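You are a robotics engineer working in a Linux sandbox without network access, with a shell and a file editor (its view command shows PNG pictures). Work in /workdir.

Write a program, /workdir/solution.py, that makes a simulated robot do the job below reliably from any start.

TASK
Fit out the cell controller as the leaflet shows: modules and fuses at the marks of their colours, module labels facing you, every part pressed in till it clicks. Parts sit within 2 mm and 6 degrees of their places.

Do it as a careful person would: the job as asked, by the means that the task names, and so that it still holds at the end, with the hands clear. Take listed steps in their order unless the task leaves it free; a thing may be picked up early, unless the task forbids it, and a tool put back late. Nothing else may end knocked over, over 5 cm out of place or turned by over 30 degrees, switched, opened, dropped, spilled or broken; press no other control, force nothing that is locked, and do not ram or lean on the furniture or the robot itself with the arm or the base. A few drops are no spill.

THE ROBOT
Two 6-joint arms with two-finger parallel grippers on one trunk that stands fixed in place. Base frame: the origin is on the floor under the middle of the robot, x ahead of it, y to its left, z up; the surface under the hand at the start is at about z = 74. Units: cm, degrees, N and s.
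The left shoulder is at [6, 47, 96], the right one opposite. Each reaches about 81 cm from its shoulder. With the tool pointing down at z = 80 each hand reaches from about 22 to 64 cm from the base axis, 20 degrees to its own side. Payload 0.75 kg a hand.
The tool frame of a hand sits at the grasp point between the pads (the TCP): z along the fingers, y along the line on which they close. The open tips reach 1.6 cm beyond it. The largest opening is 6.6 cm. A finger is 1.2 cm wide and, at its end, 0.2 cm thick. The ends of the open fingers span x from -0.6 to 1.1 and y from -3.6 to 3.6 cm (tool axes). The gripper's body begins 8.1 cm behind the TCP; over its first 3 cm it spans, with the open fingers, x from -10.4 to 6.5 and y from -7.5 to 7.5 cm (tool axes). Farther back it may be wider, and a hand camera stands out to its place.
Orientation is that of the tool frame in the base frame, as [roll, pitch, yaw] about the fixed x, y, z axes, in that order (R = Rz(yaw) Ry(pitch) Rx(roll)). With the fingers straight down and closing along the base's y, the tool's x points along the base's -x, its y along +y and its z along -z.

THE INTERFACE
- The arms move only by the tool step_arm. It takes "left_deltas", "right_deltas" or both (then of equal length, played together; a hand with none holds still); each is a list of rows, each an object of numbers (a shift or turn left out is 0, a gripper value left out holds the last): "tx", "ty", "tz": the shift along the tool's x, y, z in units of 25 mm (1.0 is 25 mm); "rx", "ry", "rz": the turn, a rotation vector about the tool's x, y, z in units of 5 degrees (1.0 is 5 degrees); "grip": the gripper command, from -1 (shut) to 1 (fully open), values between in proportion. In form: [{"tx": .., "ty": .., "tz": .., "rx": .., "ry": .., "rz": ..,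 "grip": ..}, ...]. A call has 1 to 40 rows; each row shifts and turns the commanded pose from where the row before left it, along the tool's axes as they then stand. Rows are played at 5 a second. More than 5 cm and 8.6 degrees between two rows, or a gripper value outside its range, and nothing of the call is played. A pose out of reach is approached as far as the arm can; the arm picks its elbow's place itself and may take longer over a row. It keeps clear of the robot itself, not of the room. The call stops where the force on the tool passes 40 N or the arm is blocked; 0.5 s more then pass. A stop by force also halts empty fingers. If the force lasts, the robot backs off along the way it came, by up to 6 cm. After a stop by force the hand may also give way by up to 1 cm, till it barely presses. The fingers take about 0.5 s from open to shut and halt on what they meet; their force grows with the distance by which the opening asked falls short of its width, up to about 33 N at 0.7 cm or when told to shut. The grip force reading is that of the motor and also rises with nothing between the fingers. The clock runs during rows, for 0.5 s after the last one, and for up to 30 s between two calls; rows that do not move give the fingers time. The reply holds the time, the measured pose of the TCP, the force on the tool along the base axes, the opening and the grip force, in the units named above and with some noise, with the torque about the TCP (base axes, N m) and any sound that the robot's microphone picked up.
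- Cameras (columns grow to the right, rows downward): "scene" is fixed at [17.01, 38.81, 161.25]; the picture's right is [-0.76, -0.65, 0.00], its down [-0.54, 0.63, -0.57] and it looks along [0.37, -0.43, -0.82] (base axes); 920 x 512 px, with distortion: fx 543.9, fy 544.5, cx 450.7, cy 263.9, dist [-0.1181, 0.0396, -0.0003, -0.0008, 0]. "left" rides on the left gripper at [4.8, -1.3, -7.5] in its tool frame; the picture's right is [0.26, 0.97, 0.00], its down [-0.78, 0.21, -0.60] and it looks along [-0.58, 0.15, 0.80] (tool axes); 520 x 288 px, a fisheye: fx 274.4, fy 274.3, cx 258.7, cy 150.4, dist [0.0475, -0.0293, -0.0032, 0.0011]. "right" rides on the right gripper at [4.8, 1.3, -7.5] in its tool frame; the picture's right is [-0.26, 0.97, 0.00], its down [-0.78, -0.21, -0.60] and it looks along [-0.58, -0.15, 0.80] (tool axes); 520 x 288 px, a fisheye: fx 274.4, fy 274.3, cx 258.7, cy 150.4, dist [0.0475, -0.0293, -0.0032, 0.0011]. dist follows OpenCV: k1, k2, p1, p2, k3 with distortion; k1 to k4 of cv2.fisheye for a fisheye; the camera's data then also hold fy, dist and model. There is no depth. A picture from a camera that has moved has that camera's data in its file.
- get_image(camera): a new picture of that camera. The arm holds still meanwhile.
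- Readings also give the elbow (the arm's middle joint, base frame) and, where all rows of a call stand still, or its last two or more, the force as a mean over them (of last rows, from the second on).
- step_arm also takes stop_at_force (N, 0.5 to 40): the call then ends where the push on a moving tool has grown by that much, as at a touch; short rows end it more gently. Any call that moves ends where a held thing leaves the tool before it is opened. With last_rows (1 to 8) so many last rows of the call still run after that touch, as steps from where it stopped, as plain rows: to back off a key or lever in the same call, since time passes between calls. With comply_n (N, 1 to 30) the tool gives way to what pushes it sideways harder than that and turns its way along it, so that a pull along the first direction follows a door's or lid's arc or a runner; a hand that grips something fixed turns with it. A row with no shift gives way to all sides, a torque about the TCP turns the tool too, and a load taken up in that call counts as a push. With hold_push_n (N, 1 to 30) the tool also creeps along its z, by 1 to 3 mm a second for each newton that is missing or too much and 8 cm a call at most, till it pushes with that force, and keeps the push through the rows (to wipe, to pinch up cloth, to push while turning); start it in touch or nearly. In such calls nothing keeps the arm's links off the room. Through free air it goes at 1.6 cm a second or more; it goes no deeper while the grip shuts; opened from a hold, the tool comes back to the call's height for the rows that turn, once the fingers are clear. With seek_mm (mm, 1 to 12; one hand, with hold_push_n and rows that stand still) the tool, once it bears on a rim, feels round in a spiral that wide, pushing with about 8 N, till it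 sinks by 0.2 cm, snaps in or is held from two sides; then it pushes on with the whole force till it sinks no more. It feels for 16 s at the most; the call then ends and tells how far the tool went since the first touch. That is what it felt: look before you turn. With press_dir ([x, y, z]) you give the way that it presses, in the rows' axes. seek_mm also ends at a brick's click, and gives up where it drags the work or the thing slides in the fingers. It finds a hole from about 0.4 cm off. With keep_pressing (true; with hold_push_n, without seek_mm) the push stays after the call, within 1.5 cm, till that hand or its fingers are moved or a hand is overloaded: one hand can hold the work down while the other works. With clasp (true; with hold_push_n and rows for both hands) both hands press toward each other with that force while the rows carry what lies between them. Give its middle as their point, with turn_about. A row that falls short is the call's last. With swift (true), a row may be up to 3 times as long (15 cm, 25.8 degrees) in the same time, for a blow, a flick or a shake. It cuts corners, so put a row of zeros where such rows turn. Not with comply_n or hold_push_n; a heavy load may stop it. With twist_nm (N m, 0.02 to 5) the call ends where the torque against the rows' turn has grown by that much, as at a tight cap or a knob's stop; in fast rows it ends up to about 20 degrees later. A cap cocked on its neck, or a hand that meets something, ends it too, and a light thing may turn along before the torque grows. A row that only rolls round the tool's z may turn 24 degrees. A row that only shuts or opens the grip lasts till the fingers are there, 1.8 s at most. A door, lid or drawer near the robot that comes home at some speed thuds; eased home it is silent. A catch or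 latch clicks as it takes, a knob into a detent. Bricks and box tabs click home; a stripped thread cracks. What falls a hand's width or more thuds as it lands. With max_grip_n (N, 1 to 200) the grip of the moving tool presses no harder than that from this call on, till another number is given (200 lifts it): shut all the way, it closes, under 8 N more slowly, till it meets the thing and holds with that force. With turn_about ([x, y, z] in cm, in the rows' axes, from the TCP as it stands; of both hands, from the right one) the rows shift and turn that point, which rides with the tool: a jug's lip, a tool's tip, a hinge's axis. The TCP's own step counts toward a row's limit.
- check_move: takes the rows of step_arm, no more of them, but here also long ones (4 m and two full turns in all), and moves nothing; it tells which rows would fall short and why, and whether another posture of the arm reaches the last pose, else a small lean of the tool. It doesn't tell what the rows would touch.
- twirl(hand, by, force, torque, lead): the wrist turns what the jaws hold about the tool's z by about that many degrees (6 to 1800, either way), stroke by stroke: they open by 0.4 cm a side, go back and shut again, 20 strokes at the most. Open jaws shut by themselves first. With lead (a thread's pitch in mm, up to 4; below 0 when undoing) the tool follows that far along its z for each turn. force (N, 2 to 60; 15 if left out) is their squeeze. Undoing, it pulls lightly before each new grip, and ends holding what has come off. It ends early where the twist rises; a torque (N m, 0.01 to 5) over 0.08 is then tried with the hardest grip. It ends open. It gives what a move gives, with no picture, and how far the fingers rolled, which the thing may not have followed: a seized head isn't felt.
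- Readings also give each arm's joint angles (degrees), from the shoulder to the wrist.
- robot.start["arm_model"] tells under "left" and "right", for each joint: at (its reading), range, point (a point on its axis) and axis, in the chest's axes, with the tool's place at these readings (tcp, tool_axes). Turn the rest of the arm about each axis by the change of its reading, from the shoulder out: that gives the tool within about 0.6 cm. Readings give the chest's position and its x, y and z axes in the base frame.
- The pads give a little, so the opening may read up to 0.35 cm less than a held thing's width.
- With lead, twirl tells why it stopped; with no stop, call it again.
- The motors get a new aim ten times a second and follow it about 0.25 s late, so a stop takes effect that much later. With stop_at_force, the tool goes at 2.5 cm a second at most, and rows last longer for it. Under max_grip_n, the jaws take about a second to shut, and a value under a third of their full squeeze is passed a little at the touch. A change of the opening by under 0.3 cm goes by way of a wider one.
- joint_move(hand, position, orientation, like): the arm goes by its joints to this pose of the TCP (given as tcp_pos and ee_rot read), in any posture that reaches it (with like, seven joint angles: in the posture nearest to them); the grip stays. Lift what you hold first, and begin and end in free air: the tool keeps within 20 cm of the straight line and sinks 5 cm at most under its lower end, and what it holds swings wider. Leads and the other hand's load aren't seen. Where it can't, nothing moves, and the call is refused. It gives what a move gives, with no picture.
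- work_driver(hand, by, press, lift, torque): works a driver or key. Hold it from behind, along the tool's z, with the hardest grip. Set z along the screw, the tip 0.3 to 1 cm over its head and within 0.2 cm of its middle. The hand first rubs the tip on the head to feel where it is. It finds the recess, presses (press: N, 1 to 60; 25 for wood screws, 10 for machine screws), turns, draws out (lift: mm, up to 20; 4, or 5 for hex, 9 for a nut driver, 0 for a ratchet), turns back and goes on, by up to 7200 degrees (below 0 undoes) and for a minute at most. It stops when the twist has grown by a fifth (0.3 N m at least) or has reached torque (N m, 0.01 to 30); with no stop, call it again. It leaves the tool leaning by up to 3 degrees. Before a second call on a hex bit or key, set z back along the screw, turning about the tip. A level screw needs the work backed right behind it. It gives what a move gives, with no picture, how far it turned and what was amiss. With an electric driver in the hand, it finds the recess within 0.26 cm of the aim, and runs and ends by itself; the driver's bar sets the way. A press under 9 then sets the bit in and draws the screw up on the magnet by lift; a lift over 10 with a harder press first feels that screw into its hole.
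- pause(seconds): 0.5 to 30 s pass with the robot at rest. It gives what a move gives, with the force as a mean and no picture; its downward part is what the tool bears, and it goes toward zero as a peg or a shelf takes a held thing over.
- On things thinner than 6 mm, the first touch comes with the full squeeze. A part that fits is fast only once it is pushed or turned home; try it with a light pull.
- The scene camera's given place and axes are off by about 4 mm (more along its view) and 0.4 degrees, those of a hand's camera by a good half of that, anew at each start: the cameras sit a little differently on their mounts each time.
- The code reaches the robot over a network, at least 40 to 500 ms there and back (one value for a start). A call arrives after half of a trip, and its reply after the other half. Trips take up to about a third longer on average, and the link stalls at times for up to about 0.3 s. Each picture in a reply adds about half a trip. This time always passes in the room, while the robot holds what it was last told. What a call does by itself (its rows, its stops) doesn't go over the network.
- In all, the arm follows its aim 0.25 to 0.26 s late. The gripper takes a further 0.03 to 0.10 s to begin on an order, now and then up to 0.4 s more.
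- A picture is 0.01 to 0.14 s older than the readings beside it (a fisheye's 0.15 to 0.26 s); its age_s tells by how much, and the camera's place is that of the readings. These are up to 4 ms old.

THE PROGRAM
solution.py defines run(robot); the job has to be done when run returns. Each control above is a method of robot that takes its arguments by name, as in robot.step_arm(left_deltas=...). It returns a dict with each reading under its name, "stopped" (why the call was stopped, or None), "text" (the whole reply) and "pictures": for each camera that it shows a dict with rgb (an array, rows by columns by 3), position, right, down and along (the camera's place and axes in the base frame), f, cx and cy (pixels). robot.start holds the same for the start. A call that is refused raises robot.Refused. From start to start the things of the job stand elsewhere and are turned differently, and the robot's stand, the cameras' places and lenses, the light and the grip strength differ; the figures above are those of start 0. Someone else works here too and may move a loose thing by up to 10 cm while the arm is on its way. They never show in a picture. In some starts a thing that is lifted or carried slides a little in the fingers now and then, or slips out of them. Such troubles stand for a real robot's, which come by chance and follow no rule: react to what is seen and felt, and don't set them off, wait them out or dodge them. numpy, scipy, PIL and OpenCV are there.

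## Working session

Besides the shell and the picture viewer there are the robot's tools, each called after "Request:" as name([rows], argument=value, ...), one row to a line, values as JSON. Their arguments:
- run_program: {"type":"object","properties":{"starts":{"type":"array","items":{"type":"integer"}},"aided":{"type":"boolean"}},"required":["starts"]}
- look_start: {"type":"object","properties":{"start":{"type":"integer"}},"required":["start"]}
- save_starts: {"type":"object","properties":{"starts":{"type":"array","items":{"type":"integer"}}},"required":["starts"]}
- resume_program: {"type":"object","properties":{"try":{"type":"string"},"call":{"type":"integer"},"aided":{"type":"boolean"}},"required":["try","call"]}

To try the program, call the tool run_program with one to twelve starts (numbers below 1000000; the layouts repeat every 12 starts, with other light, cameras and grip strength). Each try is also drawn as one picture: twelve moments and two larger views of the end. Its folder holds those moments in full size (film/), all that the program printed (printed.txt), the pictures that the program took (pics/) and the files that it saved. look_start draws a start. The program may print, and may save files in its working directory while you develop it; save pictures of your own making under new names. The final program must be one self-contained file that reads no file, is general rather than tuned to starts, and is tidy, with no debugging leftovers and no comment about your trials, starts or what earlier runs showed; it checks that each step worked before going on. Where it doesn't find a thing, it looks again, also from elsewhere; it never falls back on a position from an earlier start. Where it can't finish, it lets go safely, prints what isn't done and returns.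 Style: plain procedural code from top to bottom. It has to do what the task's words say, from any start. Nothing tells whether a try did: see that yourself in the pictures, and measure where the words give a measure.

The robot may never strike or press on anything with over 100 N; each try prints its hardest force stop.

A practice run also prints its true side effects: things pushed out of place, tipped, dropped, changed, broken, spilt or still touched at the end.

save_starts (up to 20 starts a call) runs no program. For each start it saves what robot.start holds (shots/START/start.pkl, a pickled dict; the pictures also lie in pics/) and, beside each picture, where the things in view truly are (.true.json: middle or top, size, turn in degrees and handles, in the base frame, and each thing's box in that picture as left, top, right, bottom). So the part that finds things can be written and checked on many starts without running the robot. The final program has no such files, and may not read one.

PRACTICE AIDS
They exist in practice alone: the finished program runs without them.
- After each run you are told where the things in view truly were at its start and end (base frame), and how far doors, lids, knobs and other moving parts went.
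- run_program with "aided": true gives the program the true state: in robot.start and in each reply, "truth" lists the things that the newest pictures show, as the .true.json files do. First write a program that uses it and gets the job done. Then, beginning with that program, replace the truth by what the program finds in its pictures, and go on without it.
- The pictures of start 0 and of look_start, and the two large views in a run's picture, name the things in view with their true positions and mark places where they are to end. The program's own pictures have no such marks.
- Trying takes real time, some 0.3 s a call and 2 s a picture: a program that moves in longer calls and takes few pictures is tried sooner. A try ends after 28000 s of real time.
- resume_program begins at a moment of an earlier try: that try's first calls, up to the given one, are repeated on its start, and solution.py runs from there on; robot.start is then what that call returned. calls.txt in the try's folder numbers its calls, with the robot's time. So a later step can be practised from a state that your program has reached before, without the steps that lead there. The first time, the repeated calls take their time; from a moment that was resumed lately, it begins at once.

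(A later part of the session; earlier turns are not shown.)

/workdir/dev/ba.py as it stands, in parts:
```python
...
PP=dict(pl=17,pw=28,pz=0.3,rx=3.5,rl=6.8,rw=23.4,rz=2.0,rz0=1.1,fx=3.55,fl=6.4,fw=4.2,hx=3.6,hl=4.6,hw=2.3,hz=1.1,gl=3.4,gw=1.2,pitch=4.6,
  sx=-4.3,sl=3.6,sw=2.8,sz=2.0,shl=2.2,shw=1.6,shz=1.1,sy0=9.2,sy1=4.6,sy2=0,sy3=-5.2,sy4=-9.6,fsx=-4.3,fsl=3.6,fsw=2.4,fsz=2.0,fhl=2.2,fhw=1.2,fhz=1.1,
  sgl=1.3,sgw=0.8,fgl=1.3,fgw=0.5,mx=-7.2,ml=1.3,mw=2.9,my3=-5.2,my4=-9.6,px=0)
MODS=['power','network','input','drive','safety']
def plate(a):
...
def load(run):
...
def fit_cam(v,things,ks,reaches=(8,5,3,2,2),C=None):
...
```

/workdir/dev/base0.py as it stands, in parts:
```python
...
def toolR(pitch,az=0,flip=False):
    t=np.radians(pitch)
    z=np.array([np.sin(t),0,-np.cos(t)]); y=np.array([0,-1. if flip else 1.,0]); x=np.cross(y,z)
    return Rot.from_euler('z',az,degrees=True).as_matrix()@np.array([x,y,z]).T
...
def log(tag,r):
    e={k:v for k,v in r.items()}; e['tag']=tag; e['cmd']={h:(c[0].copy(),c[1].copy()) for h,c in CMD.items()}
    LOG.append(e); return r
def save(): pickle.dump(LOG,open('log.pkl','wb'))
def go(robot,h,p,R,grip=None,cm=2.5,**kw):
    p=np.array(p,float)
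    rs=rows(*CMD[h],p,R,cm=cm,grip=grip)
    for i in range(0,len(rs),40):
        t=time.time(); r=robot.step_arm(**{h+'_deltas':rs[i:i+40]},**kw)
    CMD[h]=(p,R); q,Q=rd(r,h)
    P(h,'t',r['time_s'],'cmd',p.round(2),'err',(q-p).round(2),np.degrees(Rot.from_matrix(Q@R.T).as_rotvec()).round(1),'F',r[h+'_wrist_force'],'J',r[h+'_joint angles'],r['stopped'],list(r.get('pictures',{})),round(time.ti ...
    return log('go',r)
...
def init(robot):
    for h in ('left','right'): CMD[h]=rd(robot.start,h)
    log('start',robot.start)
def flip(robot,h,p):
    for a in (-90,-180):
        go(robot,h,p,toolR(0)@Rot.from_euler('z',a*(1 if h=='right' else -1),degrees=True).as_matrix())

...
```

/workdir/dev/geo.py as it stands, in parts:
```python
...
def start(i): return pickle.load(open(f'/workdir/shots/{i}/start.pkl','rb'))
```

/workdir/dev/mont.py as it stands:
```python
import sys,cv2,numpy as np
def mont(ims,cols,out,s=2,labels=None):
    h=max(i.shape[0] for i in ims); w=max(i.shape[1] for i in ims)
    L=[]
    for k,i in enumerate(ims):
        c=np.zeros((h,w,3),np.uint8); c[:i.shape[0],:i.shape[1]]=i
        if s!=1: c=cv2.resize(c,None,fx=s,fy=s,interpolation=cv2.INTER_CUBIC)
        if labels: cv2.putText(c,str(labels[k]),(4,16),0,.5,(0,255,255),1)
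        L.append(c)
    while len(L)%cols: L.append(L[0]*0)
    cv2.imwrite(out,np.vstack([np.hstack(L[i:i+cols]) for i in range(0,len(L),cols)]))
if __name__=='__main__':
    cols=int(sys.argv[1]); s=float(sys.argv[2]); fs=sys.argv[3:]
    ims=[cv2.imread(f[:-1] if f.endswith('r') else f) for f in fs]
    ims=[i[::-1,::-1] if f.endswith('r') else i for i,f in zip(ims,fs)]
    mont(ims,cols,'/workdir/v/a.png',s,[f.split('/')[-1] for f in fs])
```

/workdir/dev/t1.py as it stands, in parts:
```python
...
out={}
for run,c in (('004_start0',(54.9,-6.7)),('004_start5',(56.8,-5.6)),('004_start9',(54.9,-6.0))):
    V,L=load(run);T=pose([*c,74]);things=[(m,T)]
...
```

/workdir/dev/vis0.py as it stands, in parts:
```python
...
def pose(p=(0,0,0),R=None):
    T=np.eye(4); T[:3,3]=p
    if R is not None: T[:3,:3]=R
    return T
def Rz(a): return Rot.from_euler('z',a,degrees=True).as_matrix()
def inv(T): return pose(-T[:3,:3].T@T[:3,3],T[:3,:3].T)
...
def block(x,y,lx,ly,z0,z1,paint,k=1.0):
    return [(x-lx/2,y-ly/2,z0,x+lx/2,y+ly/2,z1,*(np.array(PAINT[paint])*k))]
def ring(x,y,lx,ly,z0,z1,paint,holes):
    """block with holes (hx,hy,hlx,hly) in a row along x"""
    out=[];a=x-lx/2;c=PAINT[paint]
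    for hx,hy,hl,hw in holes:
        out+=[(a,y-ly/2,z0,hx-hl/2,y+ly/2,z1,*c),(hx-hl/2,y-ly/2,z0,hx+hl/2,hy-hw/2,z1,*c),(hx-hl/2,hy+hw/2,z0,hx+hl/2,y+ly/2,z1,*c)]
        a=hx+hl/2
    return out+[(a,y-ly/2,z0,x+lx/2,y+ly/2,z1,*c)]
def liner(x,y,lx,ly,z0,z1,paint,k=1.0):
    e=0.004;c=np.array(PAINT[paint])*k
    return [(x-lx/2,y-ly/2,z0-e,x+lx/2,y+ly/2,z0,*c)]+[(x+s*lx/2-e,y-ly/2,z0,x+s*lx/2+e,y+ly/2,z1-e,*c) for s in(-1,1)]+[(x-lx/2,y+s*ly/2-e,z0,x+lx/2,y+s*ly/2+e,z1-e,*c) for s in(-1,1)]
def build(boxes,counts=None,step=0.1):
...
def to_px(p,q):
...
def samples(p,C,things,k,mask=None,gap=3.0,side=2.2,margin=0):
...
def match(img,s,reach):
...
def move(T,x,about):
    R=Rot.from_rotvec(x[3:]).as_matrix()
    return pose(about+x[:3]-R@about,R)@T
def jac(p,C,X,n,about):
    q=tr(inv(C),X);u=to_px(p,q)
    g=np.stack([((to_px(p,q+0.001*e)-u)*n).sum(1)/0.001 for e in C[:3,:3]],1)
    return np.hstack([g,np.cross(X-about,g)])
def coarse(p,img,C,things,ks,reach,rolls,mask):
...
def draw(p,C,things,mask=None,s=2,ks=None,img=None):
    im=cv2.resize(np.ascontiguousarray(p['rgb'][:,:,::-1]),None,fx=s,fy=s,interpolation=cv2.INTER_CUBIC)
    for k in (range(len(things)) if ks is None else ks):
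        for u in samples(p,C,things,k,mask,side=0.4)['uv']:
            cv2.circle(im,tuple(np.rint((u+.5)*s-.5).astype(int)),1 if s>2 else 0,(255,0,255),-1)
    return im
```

View /workdir/v/a.png

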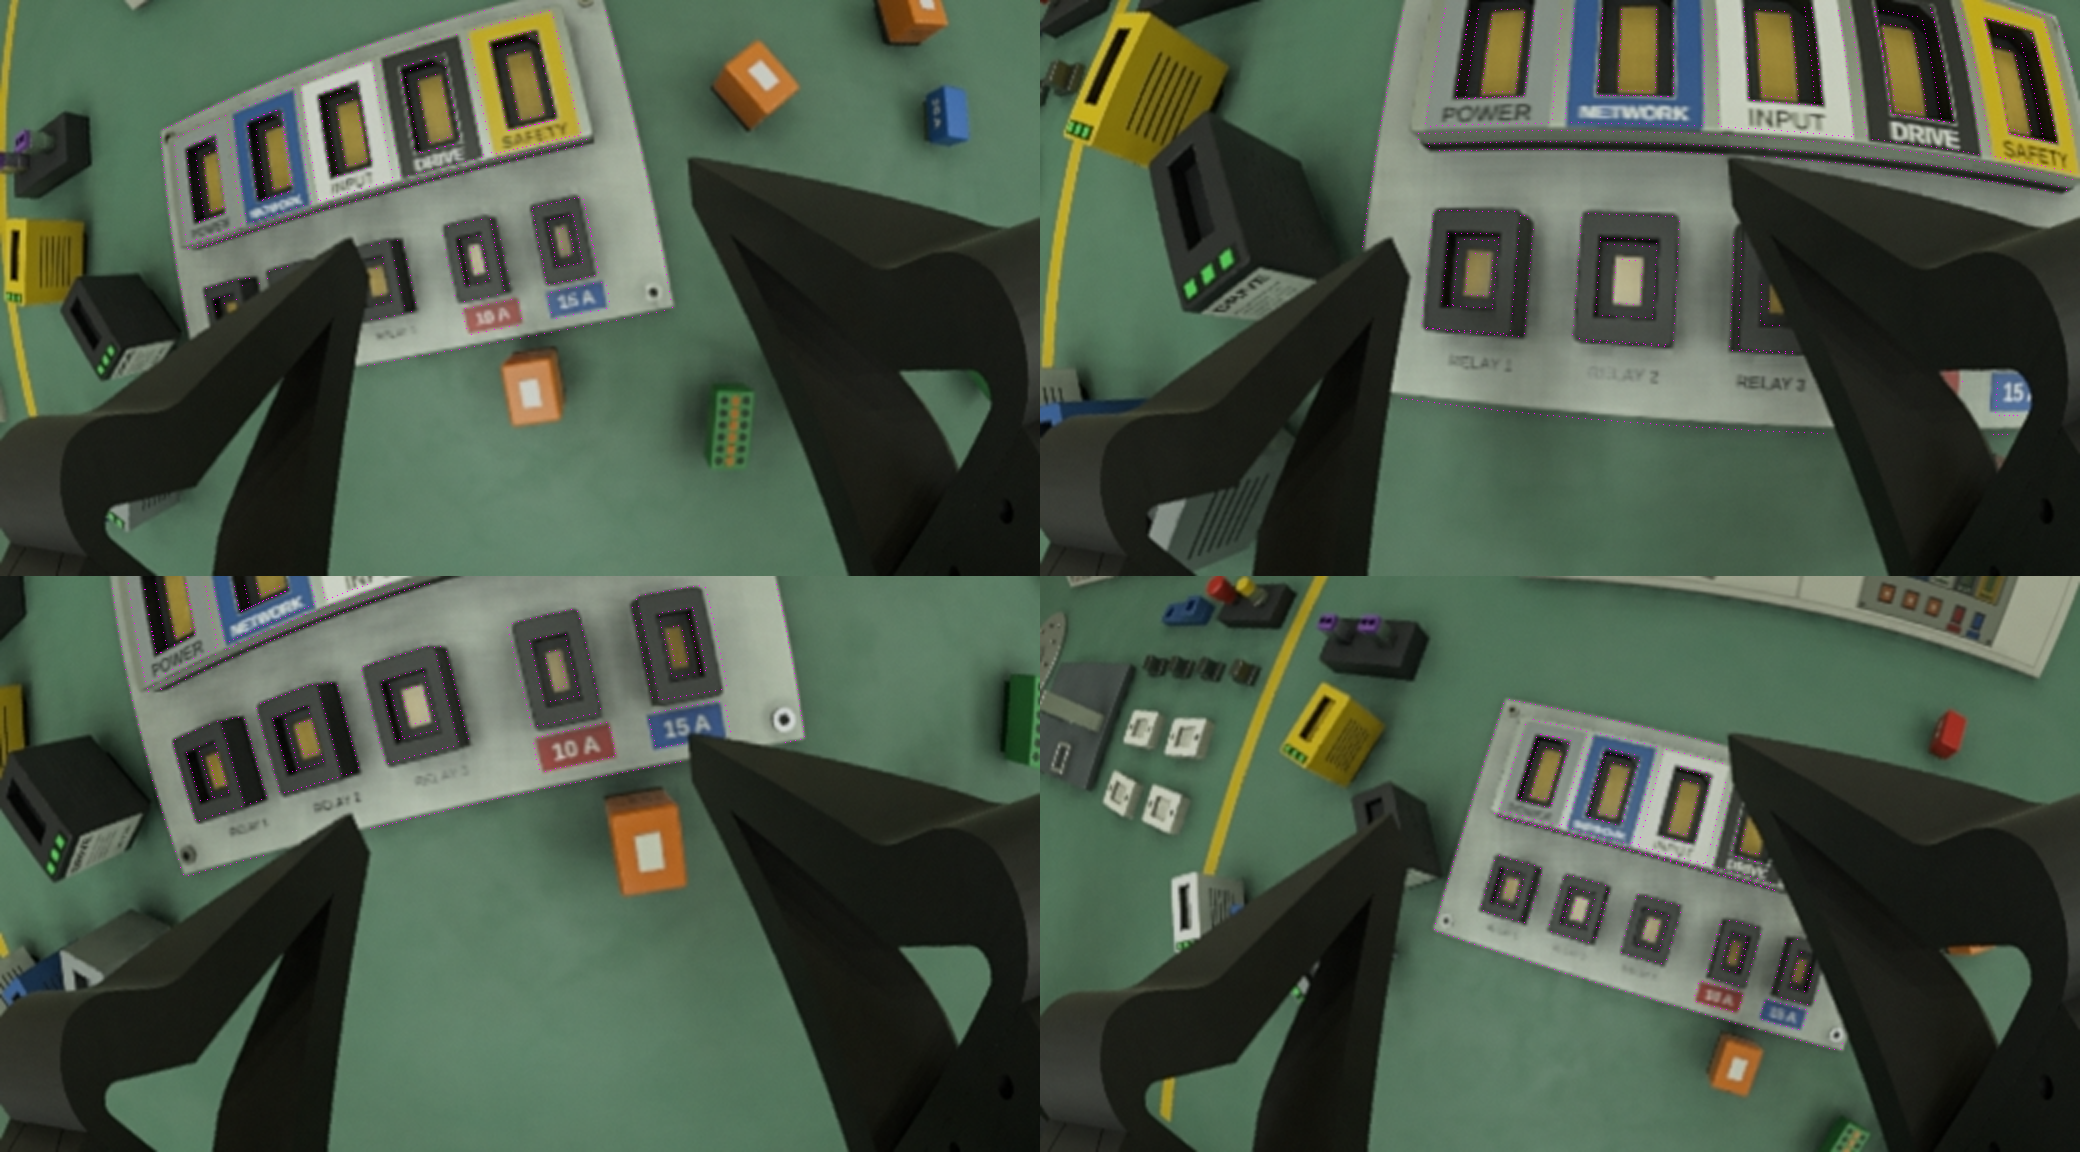

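```bash
cd /workdir/dev; cat > ba2.py <<'EOF'
from ba import *
import json,os
PP.update(mL=5.6,mW=3.0,mH=6.0,mF=0.8,mfl=4.4,mfw=2.1,slx=0.35,sll=3.4,slw=1.2,slz=5.1,lx=-2.3,ly=0.8,ll=0.5,lw=0.45,lbw=2.6,lb0=1.2,lb1=5.6,
 c0=1.6,c1=-0.9,cl=1.3,cw=1.5,tL=3.8,tW=1.8,tH=2.5,tF=0.8,tfl=3.2,tfw=1.0,tp=0.6,tbl=0.4,tbw=0.35,
 rL=2.8,rW=2.2,rH=4.05,rB=1.15,rF=0.75,rfl=2.0,rfw=1.4,rll=1.2,rlw=0.8,uL=2.7,uW=1.5,uH=2.7,uF=0.8,ufl=2.0,ufw=0.9,
 xL=1.2,xW=1.4,xH=5.0,xC=4.4,xhl=0.5,xhw=0.4,xhy=0.32,xhx=0,oL=3.4,oW=8.0,oH=2.3)
def part(n,a):
    globals().update(a)
    if n=='plate': return plate(a)
    if n in MODS:
        H=[(c1,0,cl,cw),(c0,0,cl,cw)] if n=='network' else [(slx,0,sll,slw)]
        z=3.5 if n=='network' else slz
        B=block(0,0,mfl,mfw,0,mF,'pit')+block(0,0,mL,mW,mF,z,n)+ring(0,0,mL,mW,z,mH,n,H)
        for h in H: B+=liner(*h,z+.01,mH,n,0.3 if n=='network' else 0.5)
        for y in(-ly,0,ly): B+=block(lx,y,ll,lw,mH,mH+.06,'led')
        return B+block(-mL/2-.005,0,.01,lbw,lb0,lb1,'white',1.2)
    if n=='plug':
        B=block(0,0,tfl,tfw,0,tF,'green',.5)+block(0,0,tL,tW,tF,tH,'green')
        for i in range(6): B+=block((i-2.5)*tp,0,tbl,tbw,tH,tH+.06,'orange')
        return B
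    if n=='relay': return block(0,0,rfl,rfw,0,rF,'pit')+block(0,0,rL,rW,rF,rB,'pit')+block(0,0,rL,rW,rB,rH,'orange')+block(0,0,rll,rlw,rH,rH+.025,'white')
    if n in('red','blue'): return block(0,0,ufl,ufw,0,uF,'gold',.7)+block(0,0,uL,uW,uF,uH,n)
    if n=='fibre': return block(0,0,xL,xW,0,xC,'steel')+block(0,0,xL,xW,xC,xH,'purple')+block(xhx,xhy,xhl,xhw,xH,xH+.01,'pit')+block(xhx,-xhy,xhl,xhw,xH,xH+.01,'pit')
    if n=='holder': return block(0,0,oL,oW,0,oH,'black')
NAMES=['plate',*MODS,'plug','relay','red','blue','fibre','holder']
def truth(st):
    th={};out=[]
    for c in ['scene','left','right']:
        d=json.load(open(f'/workdir/shots/{st}/pics/000_{c}.true.json'))['things']
        for t in d: th[(t['name'],tuple(t['centre']))]=t
    fib=[]
    for (n,c),t in sorted(th.items()):
        k={'terminal':'plug','plug-in':'red'}.get(n.split()[0],n.split()[0])
        out.append([k,pose([c[0],c[1],t['foot_top_z'][0]],Rz(t['yaw']+90))])
        if k=='fibre': fib.append(out[-1][1])
    f=[o for o in out if o[0]=='red'];f[0][0]='blue'
    if st%12 in (2,5,7,11): f[0][0]='red';f[1][0]='blue'
    H=fib[0].copy();H[:3,3]=(fib[0][:3,3]+fib[1][:3,3])/2;H[2,3]=74
    return out+[['holder',H]]
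if __name__=='__main__':
    if os.path.exists('ba2.pkl'): PP0,runs=pickle.load(open('ba2.pkl','rb'));PP.update(PP0)
    else:
        runs=[];M={n:build(part(n,PP)) for n in NAMES}
        for run,st,c in (('004_start0',0,(54.9,-6.6)),('004_start5',5,(56.8,-5.8)),('004_start9',9,(54.9,-6.0)),('005_start3',3,(55.5,-6.0))):
            V,L=load(run);O=[['plate',pose([*c,74])]]+truth(st);things=[(M[n],T) for n,T in O];keep=[]
            for v in V:
                if v['cam']=='scene' or 'grip' in v['tag'] or 'fing' in v['tag']: continue
                ks=range(len(O))
                C=coarse(v['p'],v['img'],v['C'],things,ks,40,[-6,-3,0,3,6],v['mask'])
                v['F'],n,f=fit_cam(v,things,ks,C=C,reaches=(10,7,5,4))
                if f>0.3: keep.append(v)
                else: print('drop',run,n,f)
            runs.append((keep,O))
    keys=list(PP);import sys
    for it,reach in enumerate(eval(sys.argv[1])):
        M={n:build(part(n,PP)) for n in NAMES};DP={}
        for n in NAMES:
            DP[n]=[(j,d) for j,k in enumerate(keys) for d in [(build(part(n,{**PP,k:PP[k]+1e-3}),M[n]['counts'])['pts']-M[n]['pts'])*1e3] if abs(d).max()>0]
        N=len(keys)+sum(6*len(V)+3*len(O) for V,O in runs);A=np.zeros((N,N));b=np.zeros(N);o=len(keys);tot=[]
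        A[range(o),range(o)]=30
        for k in('rx',): A[keys.index(k),keys.index(k)]=1e8
        for (V,O),st in zip(runs,(0,5,9,3)):
            things=[(M[n],T) for n,T in O];o0=o;o+=3*len(O);TT=[None]+truth(st)
            for k,(n,T) in enumerate(O):
                i=o0+3*k+np.arange(3);w=np.array([1,1,1.]) if k==0 or n=='holder' else np.array([1e4,1e4,3e5]);A[i,i]+=w
                if k: T0=TT[k][1];b[i]+=w*np.r_[T0[:2,3]-T[:2,3],Rot.from_matrix(T0[:3,:3]@T[:3,:3].T).as_rotvec()[2]]
            for v in V:
                C=v['F'];ic=o+np.arange(6);o+=6;A[ic,ic]+=[2,2,2,500,500,500];nn=0
                for k,(n,T) in enumerate(O):
                    s=samples(v['p'],C,things,k,v['mask'])
                    if len(s['i'])<5: continue
                    r,w=match(v['img'],s,reach);ww=w/(1+(r/(0.25*reach))**2);tot+=list(r[w>0]);nn+=((abs(r)<1)&(w>0)).sum()
                    Jc=jac(v['p'],C,s['X'],s['n'],C[:3,3]);Jo=jac(v['p'],C,s['X'],s['n'],T[:3,3])[:,[0,1,5]];g=Jc[:,:3]@T[:3,:3]
                    J=np.column_stack([-Jc,Jo]+[(g*d[s['i']]).sum(1) for j,d in DP[n]]);i=np.r_[ic,o0+3*k+np.arange(3),[j for j,d in DP[n]]].astype(int)
                    A[np.ix_(i,i)]+=(J.T*ww)@J;b[i]+=(J.T*ww)@r
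                v['n']=nn;v['cov']=np.linalg.inv(A[np.ix_(ic,ic)])
        x=np.linalg.solve(A,b);o=len(keys)
        for j,k in enumerate(keys): PP[k]+=x[j]
        for V,O in runs:
            for e in O: e[1]=move(e[1],np.array([x[o],x[o+1],0,0,0,x[o+2]]),e[1][:3,3]);o+=3
            for v in V: v['F']=move(v['F'],x[o:o+6],v['F'][:3,3]);o+=6
        print(it,len(tot),np.median(np.abs(tot)).round(3),flush=True)
    print(' '.join(f'{k}={v:.2f}'+('?' if A[j,j]<3000 else '') for j,(k,v) in enumerate(PP.items())))
    for V,O in runs: print(O[0][1][:3,3].round(2),np.degrees(O[0][1][1,0]).round(2),(inv(O[-1][1])@[T for n,T in O if n=='fibre'][0])[:3,3].round(2))
    pickle.dump((PP,runs),open('ba2.pkl','wb'))
EOF
time python3 ba2.py "[6,5,4,4,3,3,2,2]"
```

```text
drop 004_start9 609 0.2607020547945205
0 182699 0.73
1 189369 0.362
2 184595 0.271
3 186526 0.244
4 181819 0.227
5 183517 0.22
6 177663 0.208
7 177863 0.202
pl=16.94 pw=27.95 pz=0.34 rx=3.50 rl=6.79 rw=23.60 rz=2.15 rz0=1.13 fx=3.42 fl=6.36 fw=4.08 hx=3.51 hl=4.51 hw=2.31 hz=1.05 gl=3.44 gw=1.25 pitch=4.60 sx=-4.30 sl=3.77 sw=2.77 sz=2.11 shl=2.31 shw=1.71 shz=1.34 sy0=9.21 sy1=4.60 sy2=0.00 sy3=-5.21 sy4=-9.41 fsx=-4.30 fsl=3.77 fsw=2.27 fsz=2.12 fhl=2.29 fhw=1.20 fhz=1.35 sgl=1.43 sgw=0.84 fgl=1.43 fgw=0.58 mx=-7.15 ml=1.28 mw=2.79 my3=-5.21 my4=-9.41 px=0.10 mL=5.57 mW=2.98 mH=6.02 mF=0.83 mfl=4.40? mfw=2.10 slx=0.41 sll=3.31 slw=1.27 slz=5.18 lx=-2.33 ly=0.80 ll=0.49 lw=0.43 lbw=2.61 lb0=1.38 lb1=5.45 c0=1.71 c1=-0.90 cl=0.95 cw=1.44 tL=3.74 tW=1.74 tH=2.48 tF=0.80 tfl=3.20? tfw=1.09 tp=0.59 tbl=0.36 tbw=0.36 rL=2.71 rW=2.14 rH=4.03 rB=1.18 rF=0.65 rfl=2.11? rfw=1.51 rll=1.22 rlw=0.83 uL=2.60 uW=1.43 uH=2.62 uF=0.74 ufl=2.14? ufw=1.02? xL=1.20 xW=1.37 xH=4.92 xC=4.44 xhl=0.48? xhw=0.49? xhy=0.35? xhx=-0.01 oL=3.95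 oW=7.94 oH=2.42
[55.41 -5.98 74.  ] 0.02 [0.01 1.97 0.5 ]
[56.36 -5.95 74.  ] 0.66 [0.08 2.09 0.5 ]
[55.4  -5.97 74.  ] -0.01 [-0.04  2.01  0.5 ]
[55.4 -6.  74. ] 0.1 [ 0.02 -2.01  0.5 ]
real	2m54.481s
user	4m14.158s
sys	0m6.554s
```

```bash
cd /workdir/dev; cat > t2.py <<'EOF'
from ba2 import *
from mont import mont
import sys
PP0,runs=pickle.load(open('ba2.pkl','rb'));PP.update(PP0)
M={n:build(part(n,PP)) for n in NAMES}
def crops(name,rs,cnt,size=44):
    out=[]
    for V,O in [runs[r] for r in rs]:
        for v in V:
            for k,(n,T) in enumerate(O):
                if n!=name: continue
                q=tr(inv(v['F']),tr(T,(M[n]['min']+M[n]['max'])/2));u=to_px(v['p'],q)
                if q[2]>0 and 30<u[0]<490 and 20<u[1]<268 and not v['mask'][int(u[1]),int(u[0])]: out.append((np.linalg.norm(q),v,O,k,u))
    out.sort(key=lambda e:e[0]);ims=[]
    for d,v,O,k,u in out[:cnt]:
        s=int(round(150/(274/d*np.linalg.norm(M[name]['max']-M[name]['min'])*0.6)));s=max(s,3)
        for ks in([],[k]):
            im=draw(v['p'],v['F'],[(M[n],T) for n,T in O],v['mask'],s,ks=ks);im=np.pad(im,((160,160),(160,160),(0,0)))
            x,y=(u*s).astype(int)+160;ims.append((255*(im[y-160:y+160,x-160:x+160]/255.)**0.7).astype('u1'))
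    return ims
ims=crops('fibre',[3],2)+crops('fibre',[0,1,2],1)+crops('network',[0,1,2,3],1)+crops('input',[3],2)+crops('plug',[3],2)+crops('relay',[3],1)+crops('blue',[3],1)+crops('red',[3],1)+crops('holder',[3],1)
mont(ims,6,'../v/a.png',1)
EOF
python3 t2.py
```

```text
(no output)
```

View /workdir/v/a.png

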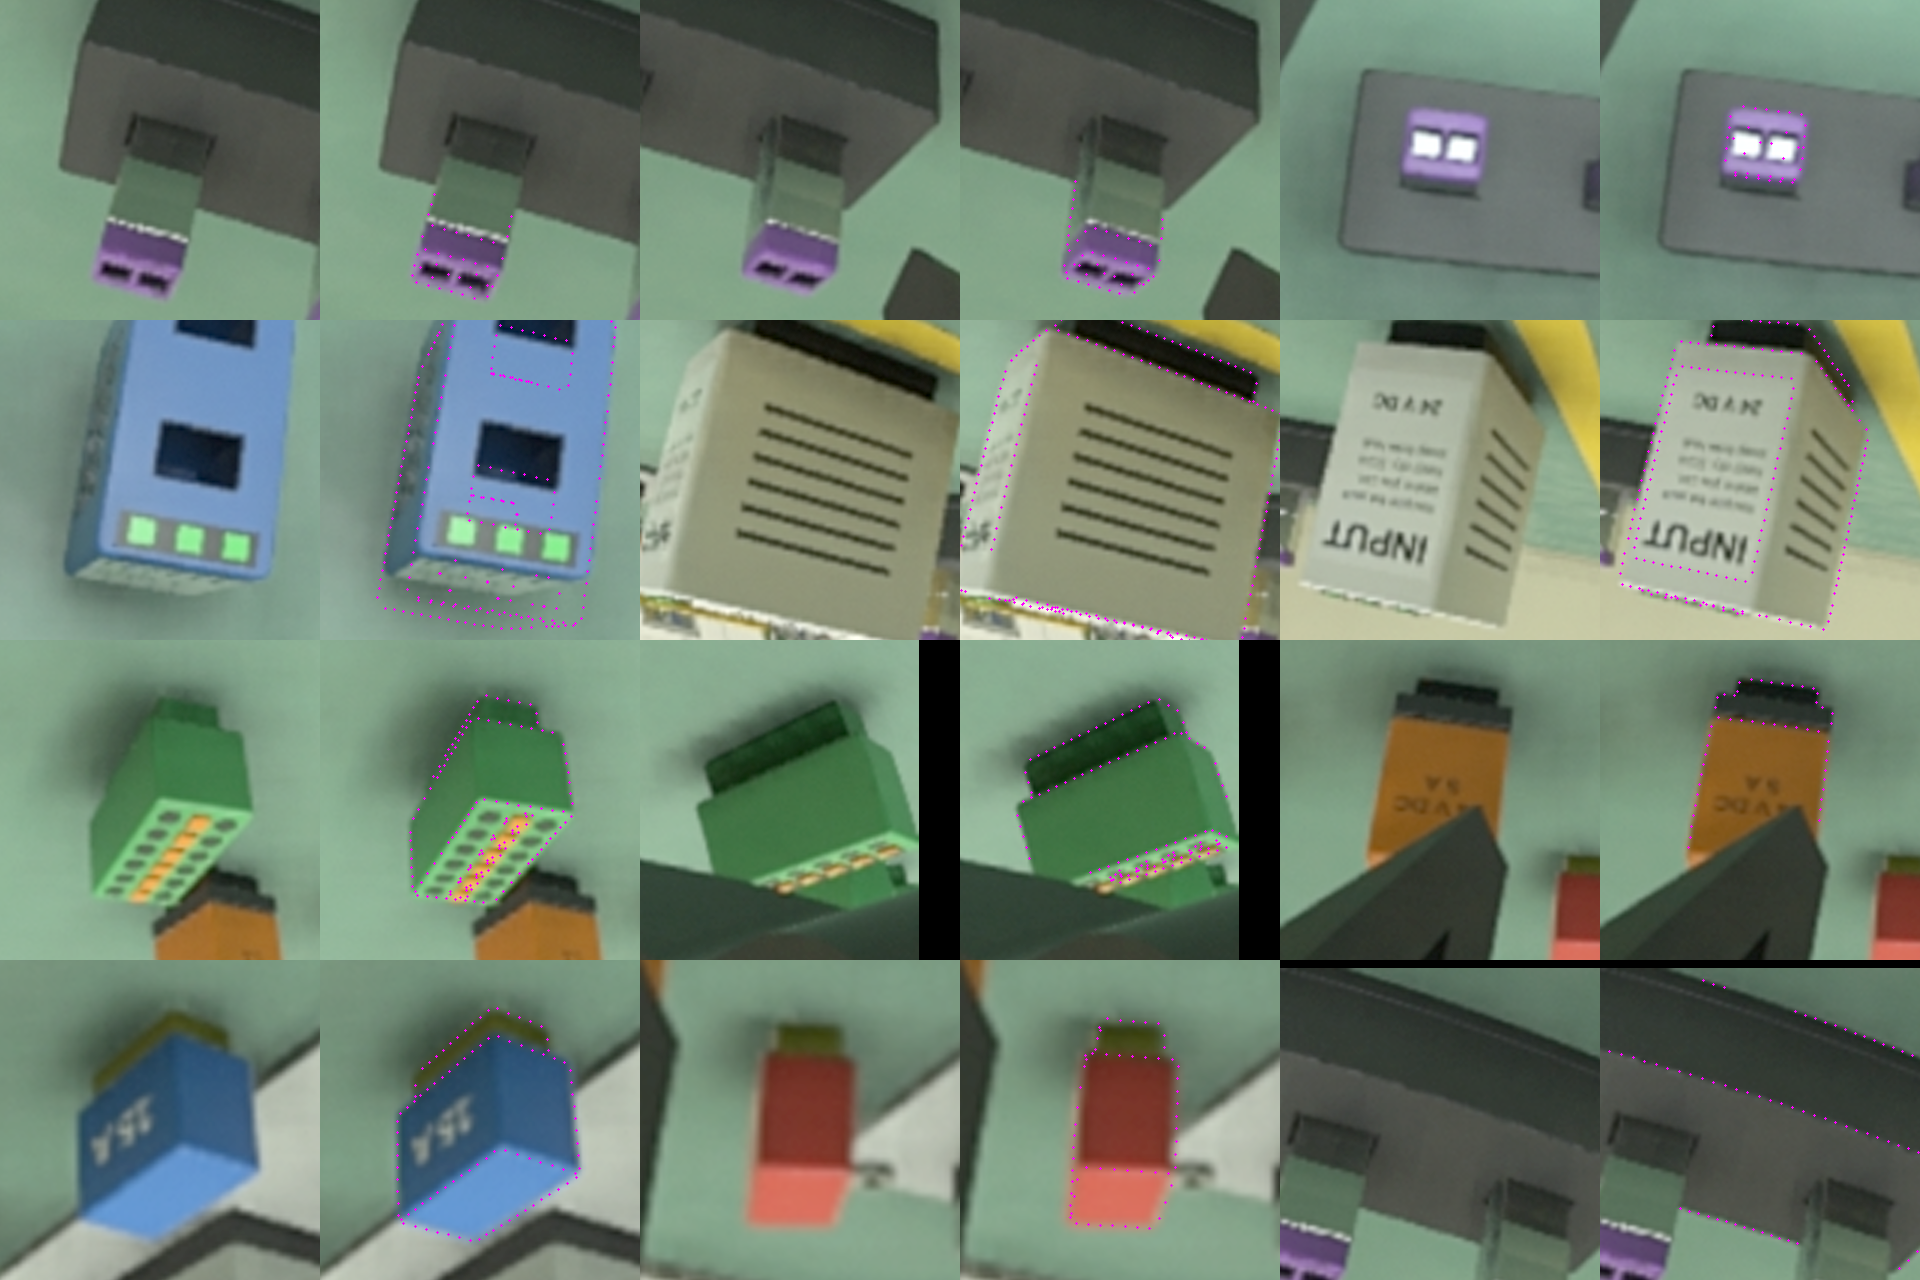

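```bash
cd /workdir/dev; cat > t3.py <<'EOF'
from ba2 import *
np.set_printoptions(linewidth=200,suppress=True,precision=2)
PP0,runs=pickle.load(open('ba2.pkl','rb'))
AM=pickle.load(open('../shots/0/start.pkl','rb'))['arm_model']
JI=[0,1,3,4,5,6]
def fk(h,q):
    m=AM[h];T=np.eye(4);ax=[];pt=[]
    for j in JI:
        a=np.array(m['axis'][j]);a/=np.linalg.norm(a);p=np.array(m['point'][j])+[0,0,96]
        ax.append(T[:3,:3]@a);pt.append(tr(T,p))
        R=Rot.from_rotvec(a*np.radians(q[j]-m['at'][j])).as_matrix();T=T@pose(p-R@p,R)
    return T@pose(np.array(m['tcp'])+[0,0,96],np.array(m['tool_axes']).T),np.array(ax),np.array(pt)
if __name__=='__main__':
  for (V,O),name in list(zip(runs,'0593'))[:3]:
    for h in('right','left'):
        W=[v for v in V if v['cam']==h and v['n']>700];Js=[];es=[];qs=[]
        for v in W:
            q=v['rd'][h+'_joint angles'];T,ax,pt=fk(h,q);C=v['C'];F=v['F']
            e=np.r_[F[:3,3]-C[:3,3],Rot.from_matrix(F[:3,:3]@C[:3,:3].T).as_rotvec()]
            J=np.vstack([np.cross(ax,C[:3,3]-pt).T,ax.T])
            Js.append(J);es.append(e);qs.append(q)
        dq=np.array([np.degrees(np.linalg.solve(J,e)) for J,e in zip(Js,es)])
        print(name,h,'mean',dq.mean(0),'sd',dq.std(0))
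        if name=='0':
            for d,q,v in zip(dq,qs,W): print('  ',d,np.array(q)[JI].round(0),v['n'])
EOF
python3 t3.py
```

```text
0 right mean [-0.84 -0.81  0.63  2.86 -0.76 -3.02] sd [0.14 0.12 0.31 0.28 0.22 0.34]
   [-0.91 -0.78  0.5   2.84 -0.77 -3.04] [  44.   25.   89.  -35.   45. -115.] 1541
   [-0.78 -0.72  0.47  2.76 -0.66 -2.92] [  54.   32.   71.  -38.   58. -110.] 1324
   [-0.79 -0.78  0.7   2.69 -0.71 -2.8 ] [  54.   45.   66.  -48.   50. -101.] 2131
   [-0.79 -0.92  0.97  2.49 -0.79 -2.58] [ 50.  50.  66. -57.  44. -94.] 1714
   [-0.8  -0.83  0.61  2.94 -0.66 -3.05] [  55.   50.   68.  -50.   37. -106.] 1962
   [-0.68 -0.88  0.9   2.66 -0.64 -2.67] [ 64.  49.  62. -54.  69. -80.] 1665
   [-0.67 -0.76  0.4   2.95 -0.5  -3.11] [ 65.  31.  85. -64.  57. -81.] 1316
   [-0.64 -0.76  0.45  3.2  -0.54 -3.35] [ 66.  36.  93. -83.  36. -69.] 1348
   [-0.96 -0.64  0.47  2.78 -0.81 -2.99] [  47.   38.   74.  -18.   55. -125.] 1240
   [-0.96 -0.71  0.43  3.   -0.72 -3.21] [  42.   39.   78.  -36.   40. -115.] 2012
   [-0.9  -0.98  1.06  2.75 -0.92 -2.74] [ 46.  50.  56. -47.  62. -96.] 1597
   [-0.86 -0.78  0.42  2.73 -0.62 -2.87] [  32.   21.  108.   -4.   12. -175.] 1881
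   [-0.77 -0.68  0.36  2.71 -0.57 -2.86] [  48.   28.   73.  -25.   39. -144.] 1074
   [-0.95 -1.14  1.61  2.67 -1.48 -2.85] [  49.   47.   48.  -10.   83. -102.] 969
   [-0.65 -0.71  0.49  2.71 -0.48 -2.88] [  64.   44.   68.  -52.   38. -108.] 1177
   [-0.74 -0.97  1.04  2.55 -0.77 -2.59] [  54.   46.   62.  -58.   46. -100.] 1184
   [-0.98 -0.7   0.52  2.89 -0.86 -3.08] [  35.   38.   81.  -29.   41. -122.] 1584
   [-1.03 -0.86  0.61  2.89 -0.89 -3.23] [ 47.  28. 102. -48.  48. -77.] 1113
   [-1.13 -0.75  0.3   3.85 -1.07 -4.22] [ 30.  25. 114. -76.  21. -78.] 939
   [-0.67 -0.93  0.51  3.19 -0.62 -3.34] [ 65.  29. 110. -79.  52. -52.] 1202
   [-0.95 -0.71  0.43  2.88 -0.78 -3.09] [  45.   28.   85.  -36.   49. -111.] 1574
0 left mean [-0.19 -0.11  0.11  1.51 -0.75  1.38] sd [0.08 0.1  0.25 0.24 0.19 0.27]
   [-0.21 -0.08  0.15  1.56 -0.81  1.35] [  45.   25.   89.  -34.   45. -115.] 1359
   [-0.2  -0.08 -0.01  1.57 -0.67  1.32] [  54.   32.   71.  -38.   58. -110.] 1282
   [-0.22 -0.11  0.11  1.49 -0.75  1.38] [  54.   45.   66.  -48.   50. -101.] 1760
   [-0.26 -0.12  0.15  1.47 -0.79  1.41] [ 50.  50.  66. -58.  44. -94.] 1382
   [-0.19 -0.1   0.01  1.62 -0.66  1.2 ] [  55.   49.   68.  -50.   37. -105.] 1936
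   [-0.26 -0.1  -0.02  1.52 -0.7   1.31] [ 64.  48.  64. -54.  69. -80.] 1428
   [-0.2  -0.03 -0.14  1.53 -0.65  1.32] [ 65.  30.  85. -63.  57. -81.] 1216
   [-0.09 -0.03 -0.3   1.93 -0.61  0.89] [ 66.  36.  94. -83.  37. -69.] 1288
   [-0.17 -0.12  0.21  1.57 -0.8   1.36] [  46.   38.   74.  -17.   55. -125.] 1375
   [-0.2  -0.1   0.2   1.43 -0.82  1.45] [  42.   38.   79.  -36.   40. -115.] 1332
   [-0.33 -0.23  0.42  1.46 -0.95  1.54] [ 46.  50.  57. -47.  61. -96.] 821
   [-0.07 -0.26  0.44  1.39 -0.85  1.45] [  32.   19.  107.   -4.   15. -175.] 1507
   [-0.15 -0.16  0.08  1.59 -0.53  1.33] [  48.   28.   74.  -26.   39. -143.] 1306
   [-0.27 -0.34  0.67  1.6  -1.17  1.39] [  49.   47.   49.  -10.   82. -102.] 1220
   [-0.12  0.05 -0.44  1.98 -0.35  0.85] [  65.   44.   68.  -54.   38. -106.] 1215
   [-0.22 -0.11  0.03  1.51 -0.66  1.35] [ 54.  46.  62. -59.  46. -99.] 1274
   [-0.23 -0.19  0.45  1.39 -1.02  1.52] [  35.   37.   81.  -28.   42. -123.] 879
   [-0.28 -0.06  0.15  1.38 -0.95  1.47] [ 47.  27. 101. -46.  50. -79.] 845
   [ 0.05  0.11  0.08  0.67 -0.35  2.31] [  37.   12.  136. -128.   19.  -36.] 840
   [-0.19 -0.03 -0.13  1.44 -0.75  1.39] [ 65.  29. 110. -79.  52. -52.] 1474
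   [-0.25 -0.12  0.17  1.58 -0.82  1.33] [  46.   28.   84.  -36.   49. -111.] 1484
5 right mean [-0.77  1.95 -3.39 -0.77  1.09 -3.87] sd [0.29 0.72 1.37 1.84 1.24 1.61]
5 left mean [ 0.23  1.1  -1.67 -1.2  -0.16  1.24] sd [0.3  0.52 1.08 1.11 0.51 1.37]
9 right mean [-1.37  0.57 -1.21  1.21  2.49  1.07] sd [0.2  0.31 0.54 1.2  0.42 1.07]
9 left mean [-1.46 -0.53 -0.33  4.04  1.53  3.14] sd [0.11 0.35 0.56 0.68 0.46 0.68]
```

```bash
cd /workdir/dev; cat > t4.py <<'EOF'
from t3 import *
def feats(h,q,C,comp=True):
    T,ax,pt=fk(h,q);J=np.vstack([np.cross(ax,C[:3,3]-pt).T,ax.T])
    M=np.zeros((6,6));M[:3,:3]=M[3:,3:]=C[:3,:3]
    Wd=np.eye(6);Wd[:3,3:]=np.cross(np.eye(3),C[:3,3]-[55,-6,74]).T
    # gravity torques (N m): masses at elbow, wrist, hand
    ms=[(0.8,(pt[1]+pt[2])/2+(pt[2]-pt[1])*.2,2),(0.9,(pt[2]+pt[4])/2,3),(0.8,T[:3,3]-11*T[:3,2]-1.0*T[:3,0],6)]
    tau=np.array([sum(np.cross(c-pt[j],[0,0,-9.8*m])@ax[j] for m,c,upto in ms if j<upto)/100 for j in range(6)])
    return J,M,Wd,tau
if __name__=='__main__':
  for (V,O),name in list(zip(runs,'0593'))[:3]:
    for h in('right','left'):
        W=[v for v in V if v['cam']==h and v['n']>700];A=[];E=[];TA=[]
        for v in W:
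            q=v['rd'][h+'_joint angles'];C=v['C'];F=v['F']
            e=np.r_[F[:3,3]-C[:3,3],Rot.from_matrix(F[:3,:3]@C[:3,:3].T).as_rotvec()]
            J,M,Wd,tau=feats(h,q,C);A.append(np.hstack([J,M,Wd,J*tau]));E.append(e);TA.append(tau)
        A=np.array(A);E=np.array(E);r=np.radians
        for comp in(0,1):
            sd=np.r_[[r(3)]*6,[.25]*3,[r(.25)]*3,[.1]*3,[r(.1)]*3,np.array([1,.3,.3,2,2,2])*r(1)*comp+1e-9]
            w=1/np.array([.05]*3+[r(.12)]*3);ww=np.ones(len(A))
            for it in range(5):
                AA=(A*w[None,:,None]*ww[:,None,None]).reshape(-1,A.shape[2]);x=np.linalg.solve(AA.T@AA+np.diag(1/sd**2),AA.T@(E*w*ww[:,None]).ravel())
                res=E-A@x;ww=1/np.sqrt(1+((res*w)**2).mean(1)/4)
            res[:,3:]=np.degrees(res[:,3:])
            print(name,h,len(W),'res',np.median(abs(res),0).round(3)*1.5,'off',np.degrees(x[:6]),'mnt',x[6:9],np.degrees(x[9:12]),'w',x[12:15],np.degrees(x[15:18]),'c',np.degrees(x[18:]))
        if name=='5' and h=='right':
            for rr,t in zip(res,TA): print('    ',rr,t)
EOF
python3 t4.py
```

```text
0 right 21 res [0.03 0.03 0.02 0.07 0.07 0.03] off [-0.82 -0.04 -0.01  2.74 -0.82 -2.88] mnt [-0.05 -0.16 -0.29] [-0.06  0.05  0.01] w [-0.22 -0.15  0.08] [ 0.06 -0.1  -0.04] c [ 0.  0.  0. -0. -0. -0.]
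0 right 21 res [0.03 0.03 0.02 0.05 0.05 0.03] off [-0.82 -0.13 -0.12  2.73 -0.85 -2.85] mnt [-0.04 -0.16 -0.29] [-0.1   0.09  0.04] w [-0.21 -0.14  0.06] [ 0.07 -0.1  -0.04] c [ 0.    0.01  0.04 -0.16 -0.13 -0.03]
0 left 21 res [0.01 0.02 0.02 0.03 0.03 0.02] off [-0.28 -0.09 -0.09  1.34 -0.55  1.17] mnt [ 0.15 -0.09  0.14] [-0.18  0.12  0.06] w [-0.21  0.08  0.01] [-0.1   0.05  0.12] c [ 0.  0.  0.  0. -0.  0.]
0 left 21 res [0.01 0.02 0.03 0.03 0.04 0.02] off [-0.28 -0.21 -0.07  1.33 -0.56  1.18] mnt [ 0.14 -0.1   0.14] [-0.18  0.1   0.05] w [-0.2   0.07  0.  ] [-0.11  0.04  0.12] c [0.   0.01 0.01 0.06 0.04 0.  ]
5 right 19 res [0.07 0.11 0.07 0.14 0.15 0.04] off [ 0.32  0.46 -0.6  -2.37  1.23 -0.83] mnt [-0.15 -0.04  0.09] [-0.02 -0.24 -0.17] w [ 0.96  0.07 -0.02] [-0.09  0.29  0.62] c [ 0. -0. -0.  0. -0.  0.]
5 right 19 res [0.07 0.11 0.07 0.15 0.15 0.05] off [ 0.3   0.9  -0.5  -2.45  1.25 -0.81] mnt [-0.15 -0.02  0.09] [-0.03 -0.28 -0.19] w [0.93 0.05 0.02] [-0.12  0.32  0.62] c [ 0.   -0.04 -0.06  0.18 -0.23  0.07]
     [ 0.05  0.04  0.05 -0.11  0.19  0.02] [0.   7.6  3.6  0.22 0.14 0.  ]
     [-0.09 -0.12 -0.05  0.11 -0.08  0.03] [0.   8.5  3.81 0.31 0.13 0.  ]
     [-0.05  0.03 -0.05 -0.04 -0.19  0.03] [0.   9.35 3.7  0.33 0.08 0.  ]
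     [-0.01  0.08 -0.02  0.02 -0.11  0.06] [0.   9.56 3.64 0.34 0.03 0.  ]
     [ 0.02  0.02 -0.06 -0.03 -0.1  -0.02] [0.   9.48 3.58 0.25 0.11 0.  ]
     [-0.02  0.   -0.03 -0.04 -0.2   0.1 ] [ 0.    9.35  3.52  0.45 -0.09  0.  ]
     [ 0.08 -0.18 -0.03  0.12  0.11  0.14] [ 0.    8.11  3.53  0.44 -0.09  0.  ]
     [-0.01 -0.23 -0.15  0.03 -0.19  0.24] [ 0.    8.18  3.2   0.3  -0.2   0.  ]
     [ 0.07  0.07  0.06 -0.24  0.06 -0.01] [0.   8.69 3.53 0.11 0.09 0.  ]
     [-0.01  0.08  0.04 -0.03 -0.01 -0.01] [ 0.    8.75  3.53  0.2   0.15 -0.  ]
     [ 0.05  0.07  0.04  0.16  0.04 -0.01] [0.   9.63 3.7  0.38 0.04 0.  ]
     [ 0.05  0.01 -0.    0.    0.11 -0.06] [0.   6.84 3.25 0.01 0.38 0.  ]
     [-0.06 -0.17 -0.11  0.23  0.07  0.  ] [0.   8.31 4.02 0.17 0.35 0.  ]
     [ 0.08  0.09  0.09 -0.22  0.32  0.01] [0.   9.43 3.67 0.05 0.01 0.  ]
     [ 0.37  0.    0.12 -0.12  0.84 -0.12] [0.   9.32 3.76 0.29 0.13 0.  ]
     [ 0.03 -0.07 -0.05  0.28  0.05  0.1 ] [0.   9.55 3.85 0.37 0.08 0.  ]
     [ 0.03  0.13  0.1  -0.07 -0.07 -0.04] [0.   8.58 3.41 0.16 0.14 0.  ]
     [ 0.07 -0.09  0.04 -0.07  0.02  0.03] [ 0.    6.95  2.6   0.33 -0.34  0.  ]
     [-0.03  0.02  0.03 -0.1   0.01 -0.03] [0.   7.88 3.63 0.24 0.12 0.  ]
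5 left 18 res [0.07 0.05 0.09 0.11 0.16 0.06] off [-0.14  0.24 -0.24 -1.19 -1.01  1.25] mnt [0.07 0.02 0.25] [ 0.03 -0.06 -0.06] w [ 0.06 -0.23  0.07] [0.27 0.06 0.14] c [ 0.  0.  0. -0.  0. -0.]
5 left 18 res [0.07 0.04 0.06 0.17 0.16 0.06] off [-0.09 -0.46  0.33 -1.14 -0.97  1.23] mnt [ 0.07 -0.01  0.25] [ 0.08 -0.06 -0.06] w [ 0.09 -0.26  0.04] [0.25 0.04 0.13] c [ 0.    0.07 -0.13  0.02  0.47 -0.02]
9 right 22 res [0.03 0.03 0.04 0.06 0.06 0.03] off [-0.64  0.22 -0.3   0.88  2.79  2.35] mnt [ 0.1  -0.17 -0.1 ] [ 0.21 -0.12 -0.08] w [0.47 0.04 0.05] [-0.02  0.06  0.3 ] c [ 0. -0. -0. -0. -0. -0.]
9 right 22 res [0.03 0.04 0.03 0.06 0.05 0.03] off [-0.64  0.28 -0.33  0.86  2.8   2.37] mnt [ 0.1  -0.16 -0.09] [ 0.16 -0.11 -0.07] w [0.46 0.03 0.04] [-0.03  0.07  0.3 ] c [ 0.   -0.01 -0.   -0.12 -0.16 -0.03]
9 left 16 res [0.02 0.02 0.04 0.05 0.1  0.02] off [-1.09 -0.38  0.08  3.23  1.48  4.23] mnt [ 0.11  0.04 -0.35] [-0.04 -0.   -0.05] w [ 0.19  0.04 -0.04] [-0.19  0.19 -0.21] c [ 0. -0. -0. -0.  0.  0.]
9 left 16 res [0.02 0.02 0.04 0.06 0.1  0.02] off [-1.08 -0.39  0.24  3.24  1.5   4.23] mnt [ 0.11  0.05 -0.34] [-0.05  0.   -0.05] w [ 0.18  0.05 -0.05] [-0.19  0.2  -0.21] c [ 0.    0.   -0.05 -0.06  0.01  0.01]
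```

```bash
cd /workdir/dev; cat > t5.py <<'EOF'
from t4 import *
PP.update(PP0);m=build(plate(PP))
for (V,O),name in list(zip(runs,'0593'))[:3]:
    things=[(m,O[0][1])];A=[];E=[]
    for v in V:
        if v['n']<700: continue
        h=v['cam'];F,n,f=fit_cam(v,things,[0],C=v['F'],reaches=(5,4,3,2,2))
        if n<600: continue
        q=v['rd'][h+'_joint angles'];C=v['C']
        e=np.r_[F[:3,3]-C[:3,3],Rot.from_matrix(F[:3,:3]@C[:3,:3].T).as_rotvec()]
        J,M,Wd,tau=feats(h,q,C);a=np.zeros((6,30));o=0 if h=='left' else 12;a[:,o:o+12]=np.hstack([J,M]);a[:,24:]=Wd;A.append(a);E.append(e)
    A=np.array(A);E=np.array(E);r=np.radians
    sd=np.r_[([r(3)]*6+[.25]*3+[r(.25)]*3)*2,[1]*3,[r(.01),r(.01),r(1)]]
    w=1/np.array([.05]*3+[r(.12)]*3);AA=(A*w[None,:,None]).reshape(-1,30);x=np.linalg.solve(AA.T@AA+np.diag(1/sd**2),AA.T@(E*w).ravel())
    res=E-A@x;res[:,3:]=np.degrees(res[:,3:])
    print(name,len(A),'rms',np.sqrt((res**2).mean(0)).round(3),'plate',O[0][1][:3,3]-x[24:27],np.degrees(O[0][1][1,0]-x[29]).round(2))
    for o in(0,12): print('   ',np.degrees(x[o:o+6]),x[o+6:o+9],np.degrees(x[o+9:o+12]))
EOF
python3 t5.py
```

```text
0 38 rms [0.04 0.03 0.03 0.06 0.07 0.03] plate [55.8  -5.9  74.07] -0.01
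    [-0.52 -0.18  0.03  1.41 -0.61  1.09] [ 0.15 -0.13  0.09] [-0.19  0.21  0.13]
    [-0.96 -0.03 -0.16  2.73 -0.78 -2.96] [-0.05 -0.15 -0.34] [-0.05  0.01 -0.02]
5 35 rms [0.04 0.03 0.03 0.06 0.06 0.02] plate [55.25 -6.51 73.8 ] -0.53
    [ 0.95  0.2  -0.11 -1.27 -0.98  1.29] [0.04 0.07 0.34] [ 0.08 -0.1  -0.09]
    [ 0.1   0.19  0.07 -2.34  1.1  -0.47] [-0.1   0.03  0.14] [ 0.02 -0.05 -0.03]
9 36 rms [0.05 0.03 0.05 0.08 0.1  0.06] plate [54.72 -6.19 74.25] -0.22
    [-0.73 -0.81  0.57  3.37  1.41  4.23] [ 0.03 -0.05 -0.44] [-0.16  0.09  0.03]
    [-0.6  -0.14  0.12  0.97  2.81  2.27] [ 0.17 -0.13 -0.33] [ 0.24 -0.16 -0.12]
```

```bash
cd /workdir; cat dev/base0.py > solution.py; cat >> solution.py <<'EOF'
def run(robot):
    init(robot)
    try:
        go(robot,'left',[35,35,100],toolR(0))
        go(robot,'right',[38,-30,100],toolR(0))
        flip(robot,'right',[38,-30,100])
        for p0,th in (([58,-3,86],50),([52,-12,86],35)):
            p0=np.array(p0,float);R=toolR(th,0,True)
            go(robot,'right',p0,R)
            for i in range(4): log('wait',robot.pause(seconds=1))
            for ax in (2,0,1):
                for s in [*range(1,7),*range(5,-7,-1),*range(-5,1)]:
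                    go(robot,'right',p0+np.eye(3)[ax]*0.25*s,R)
                for i in range(2): log('wait',robot.pause(seconds=1))
    finally:
        save()
EOF
```

```text
(no output)
```

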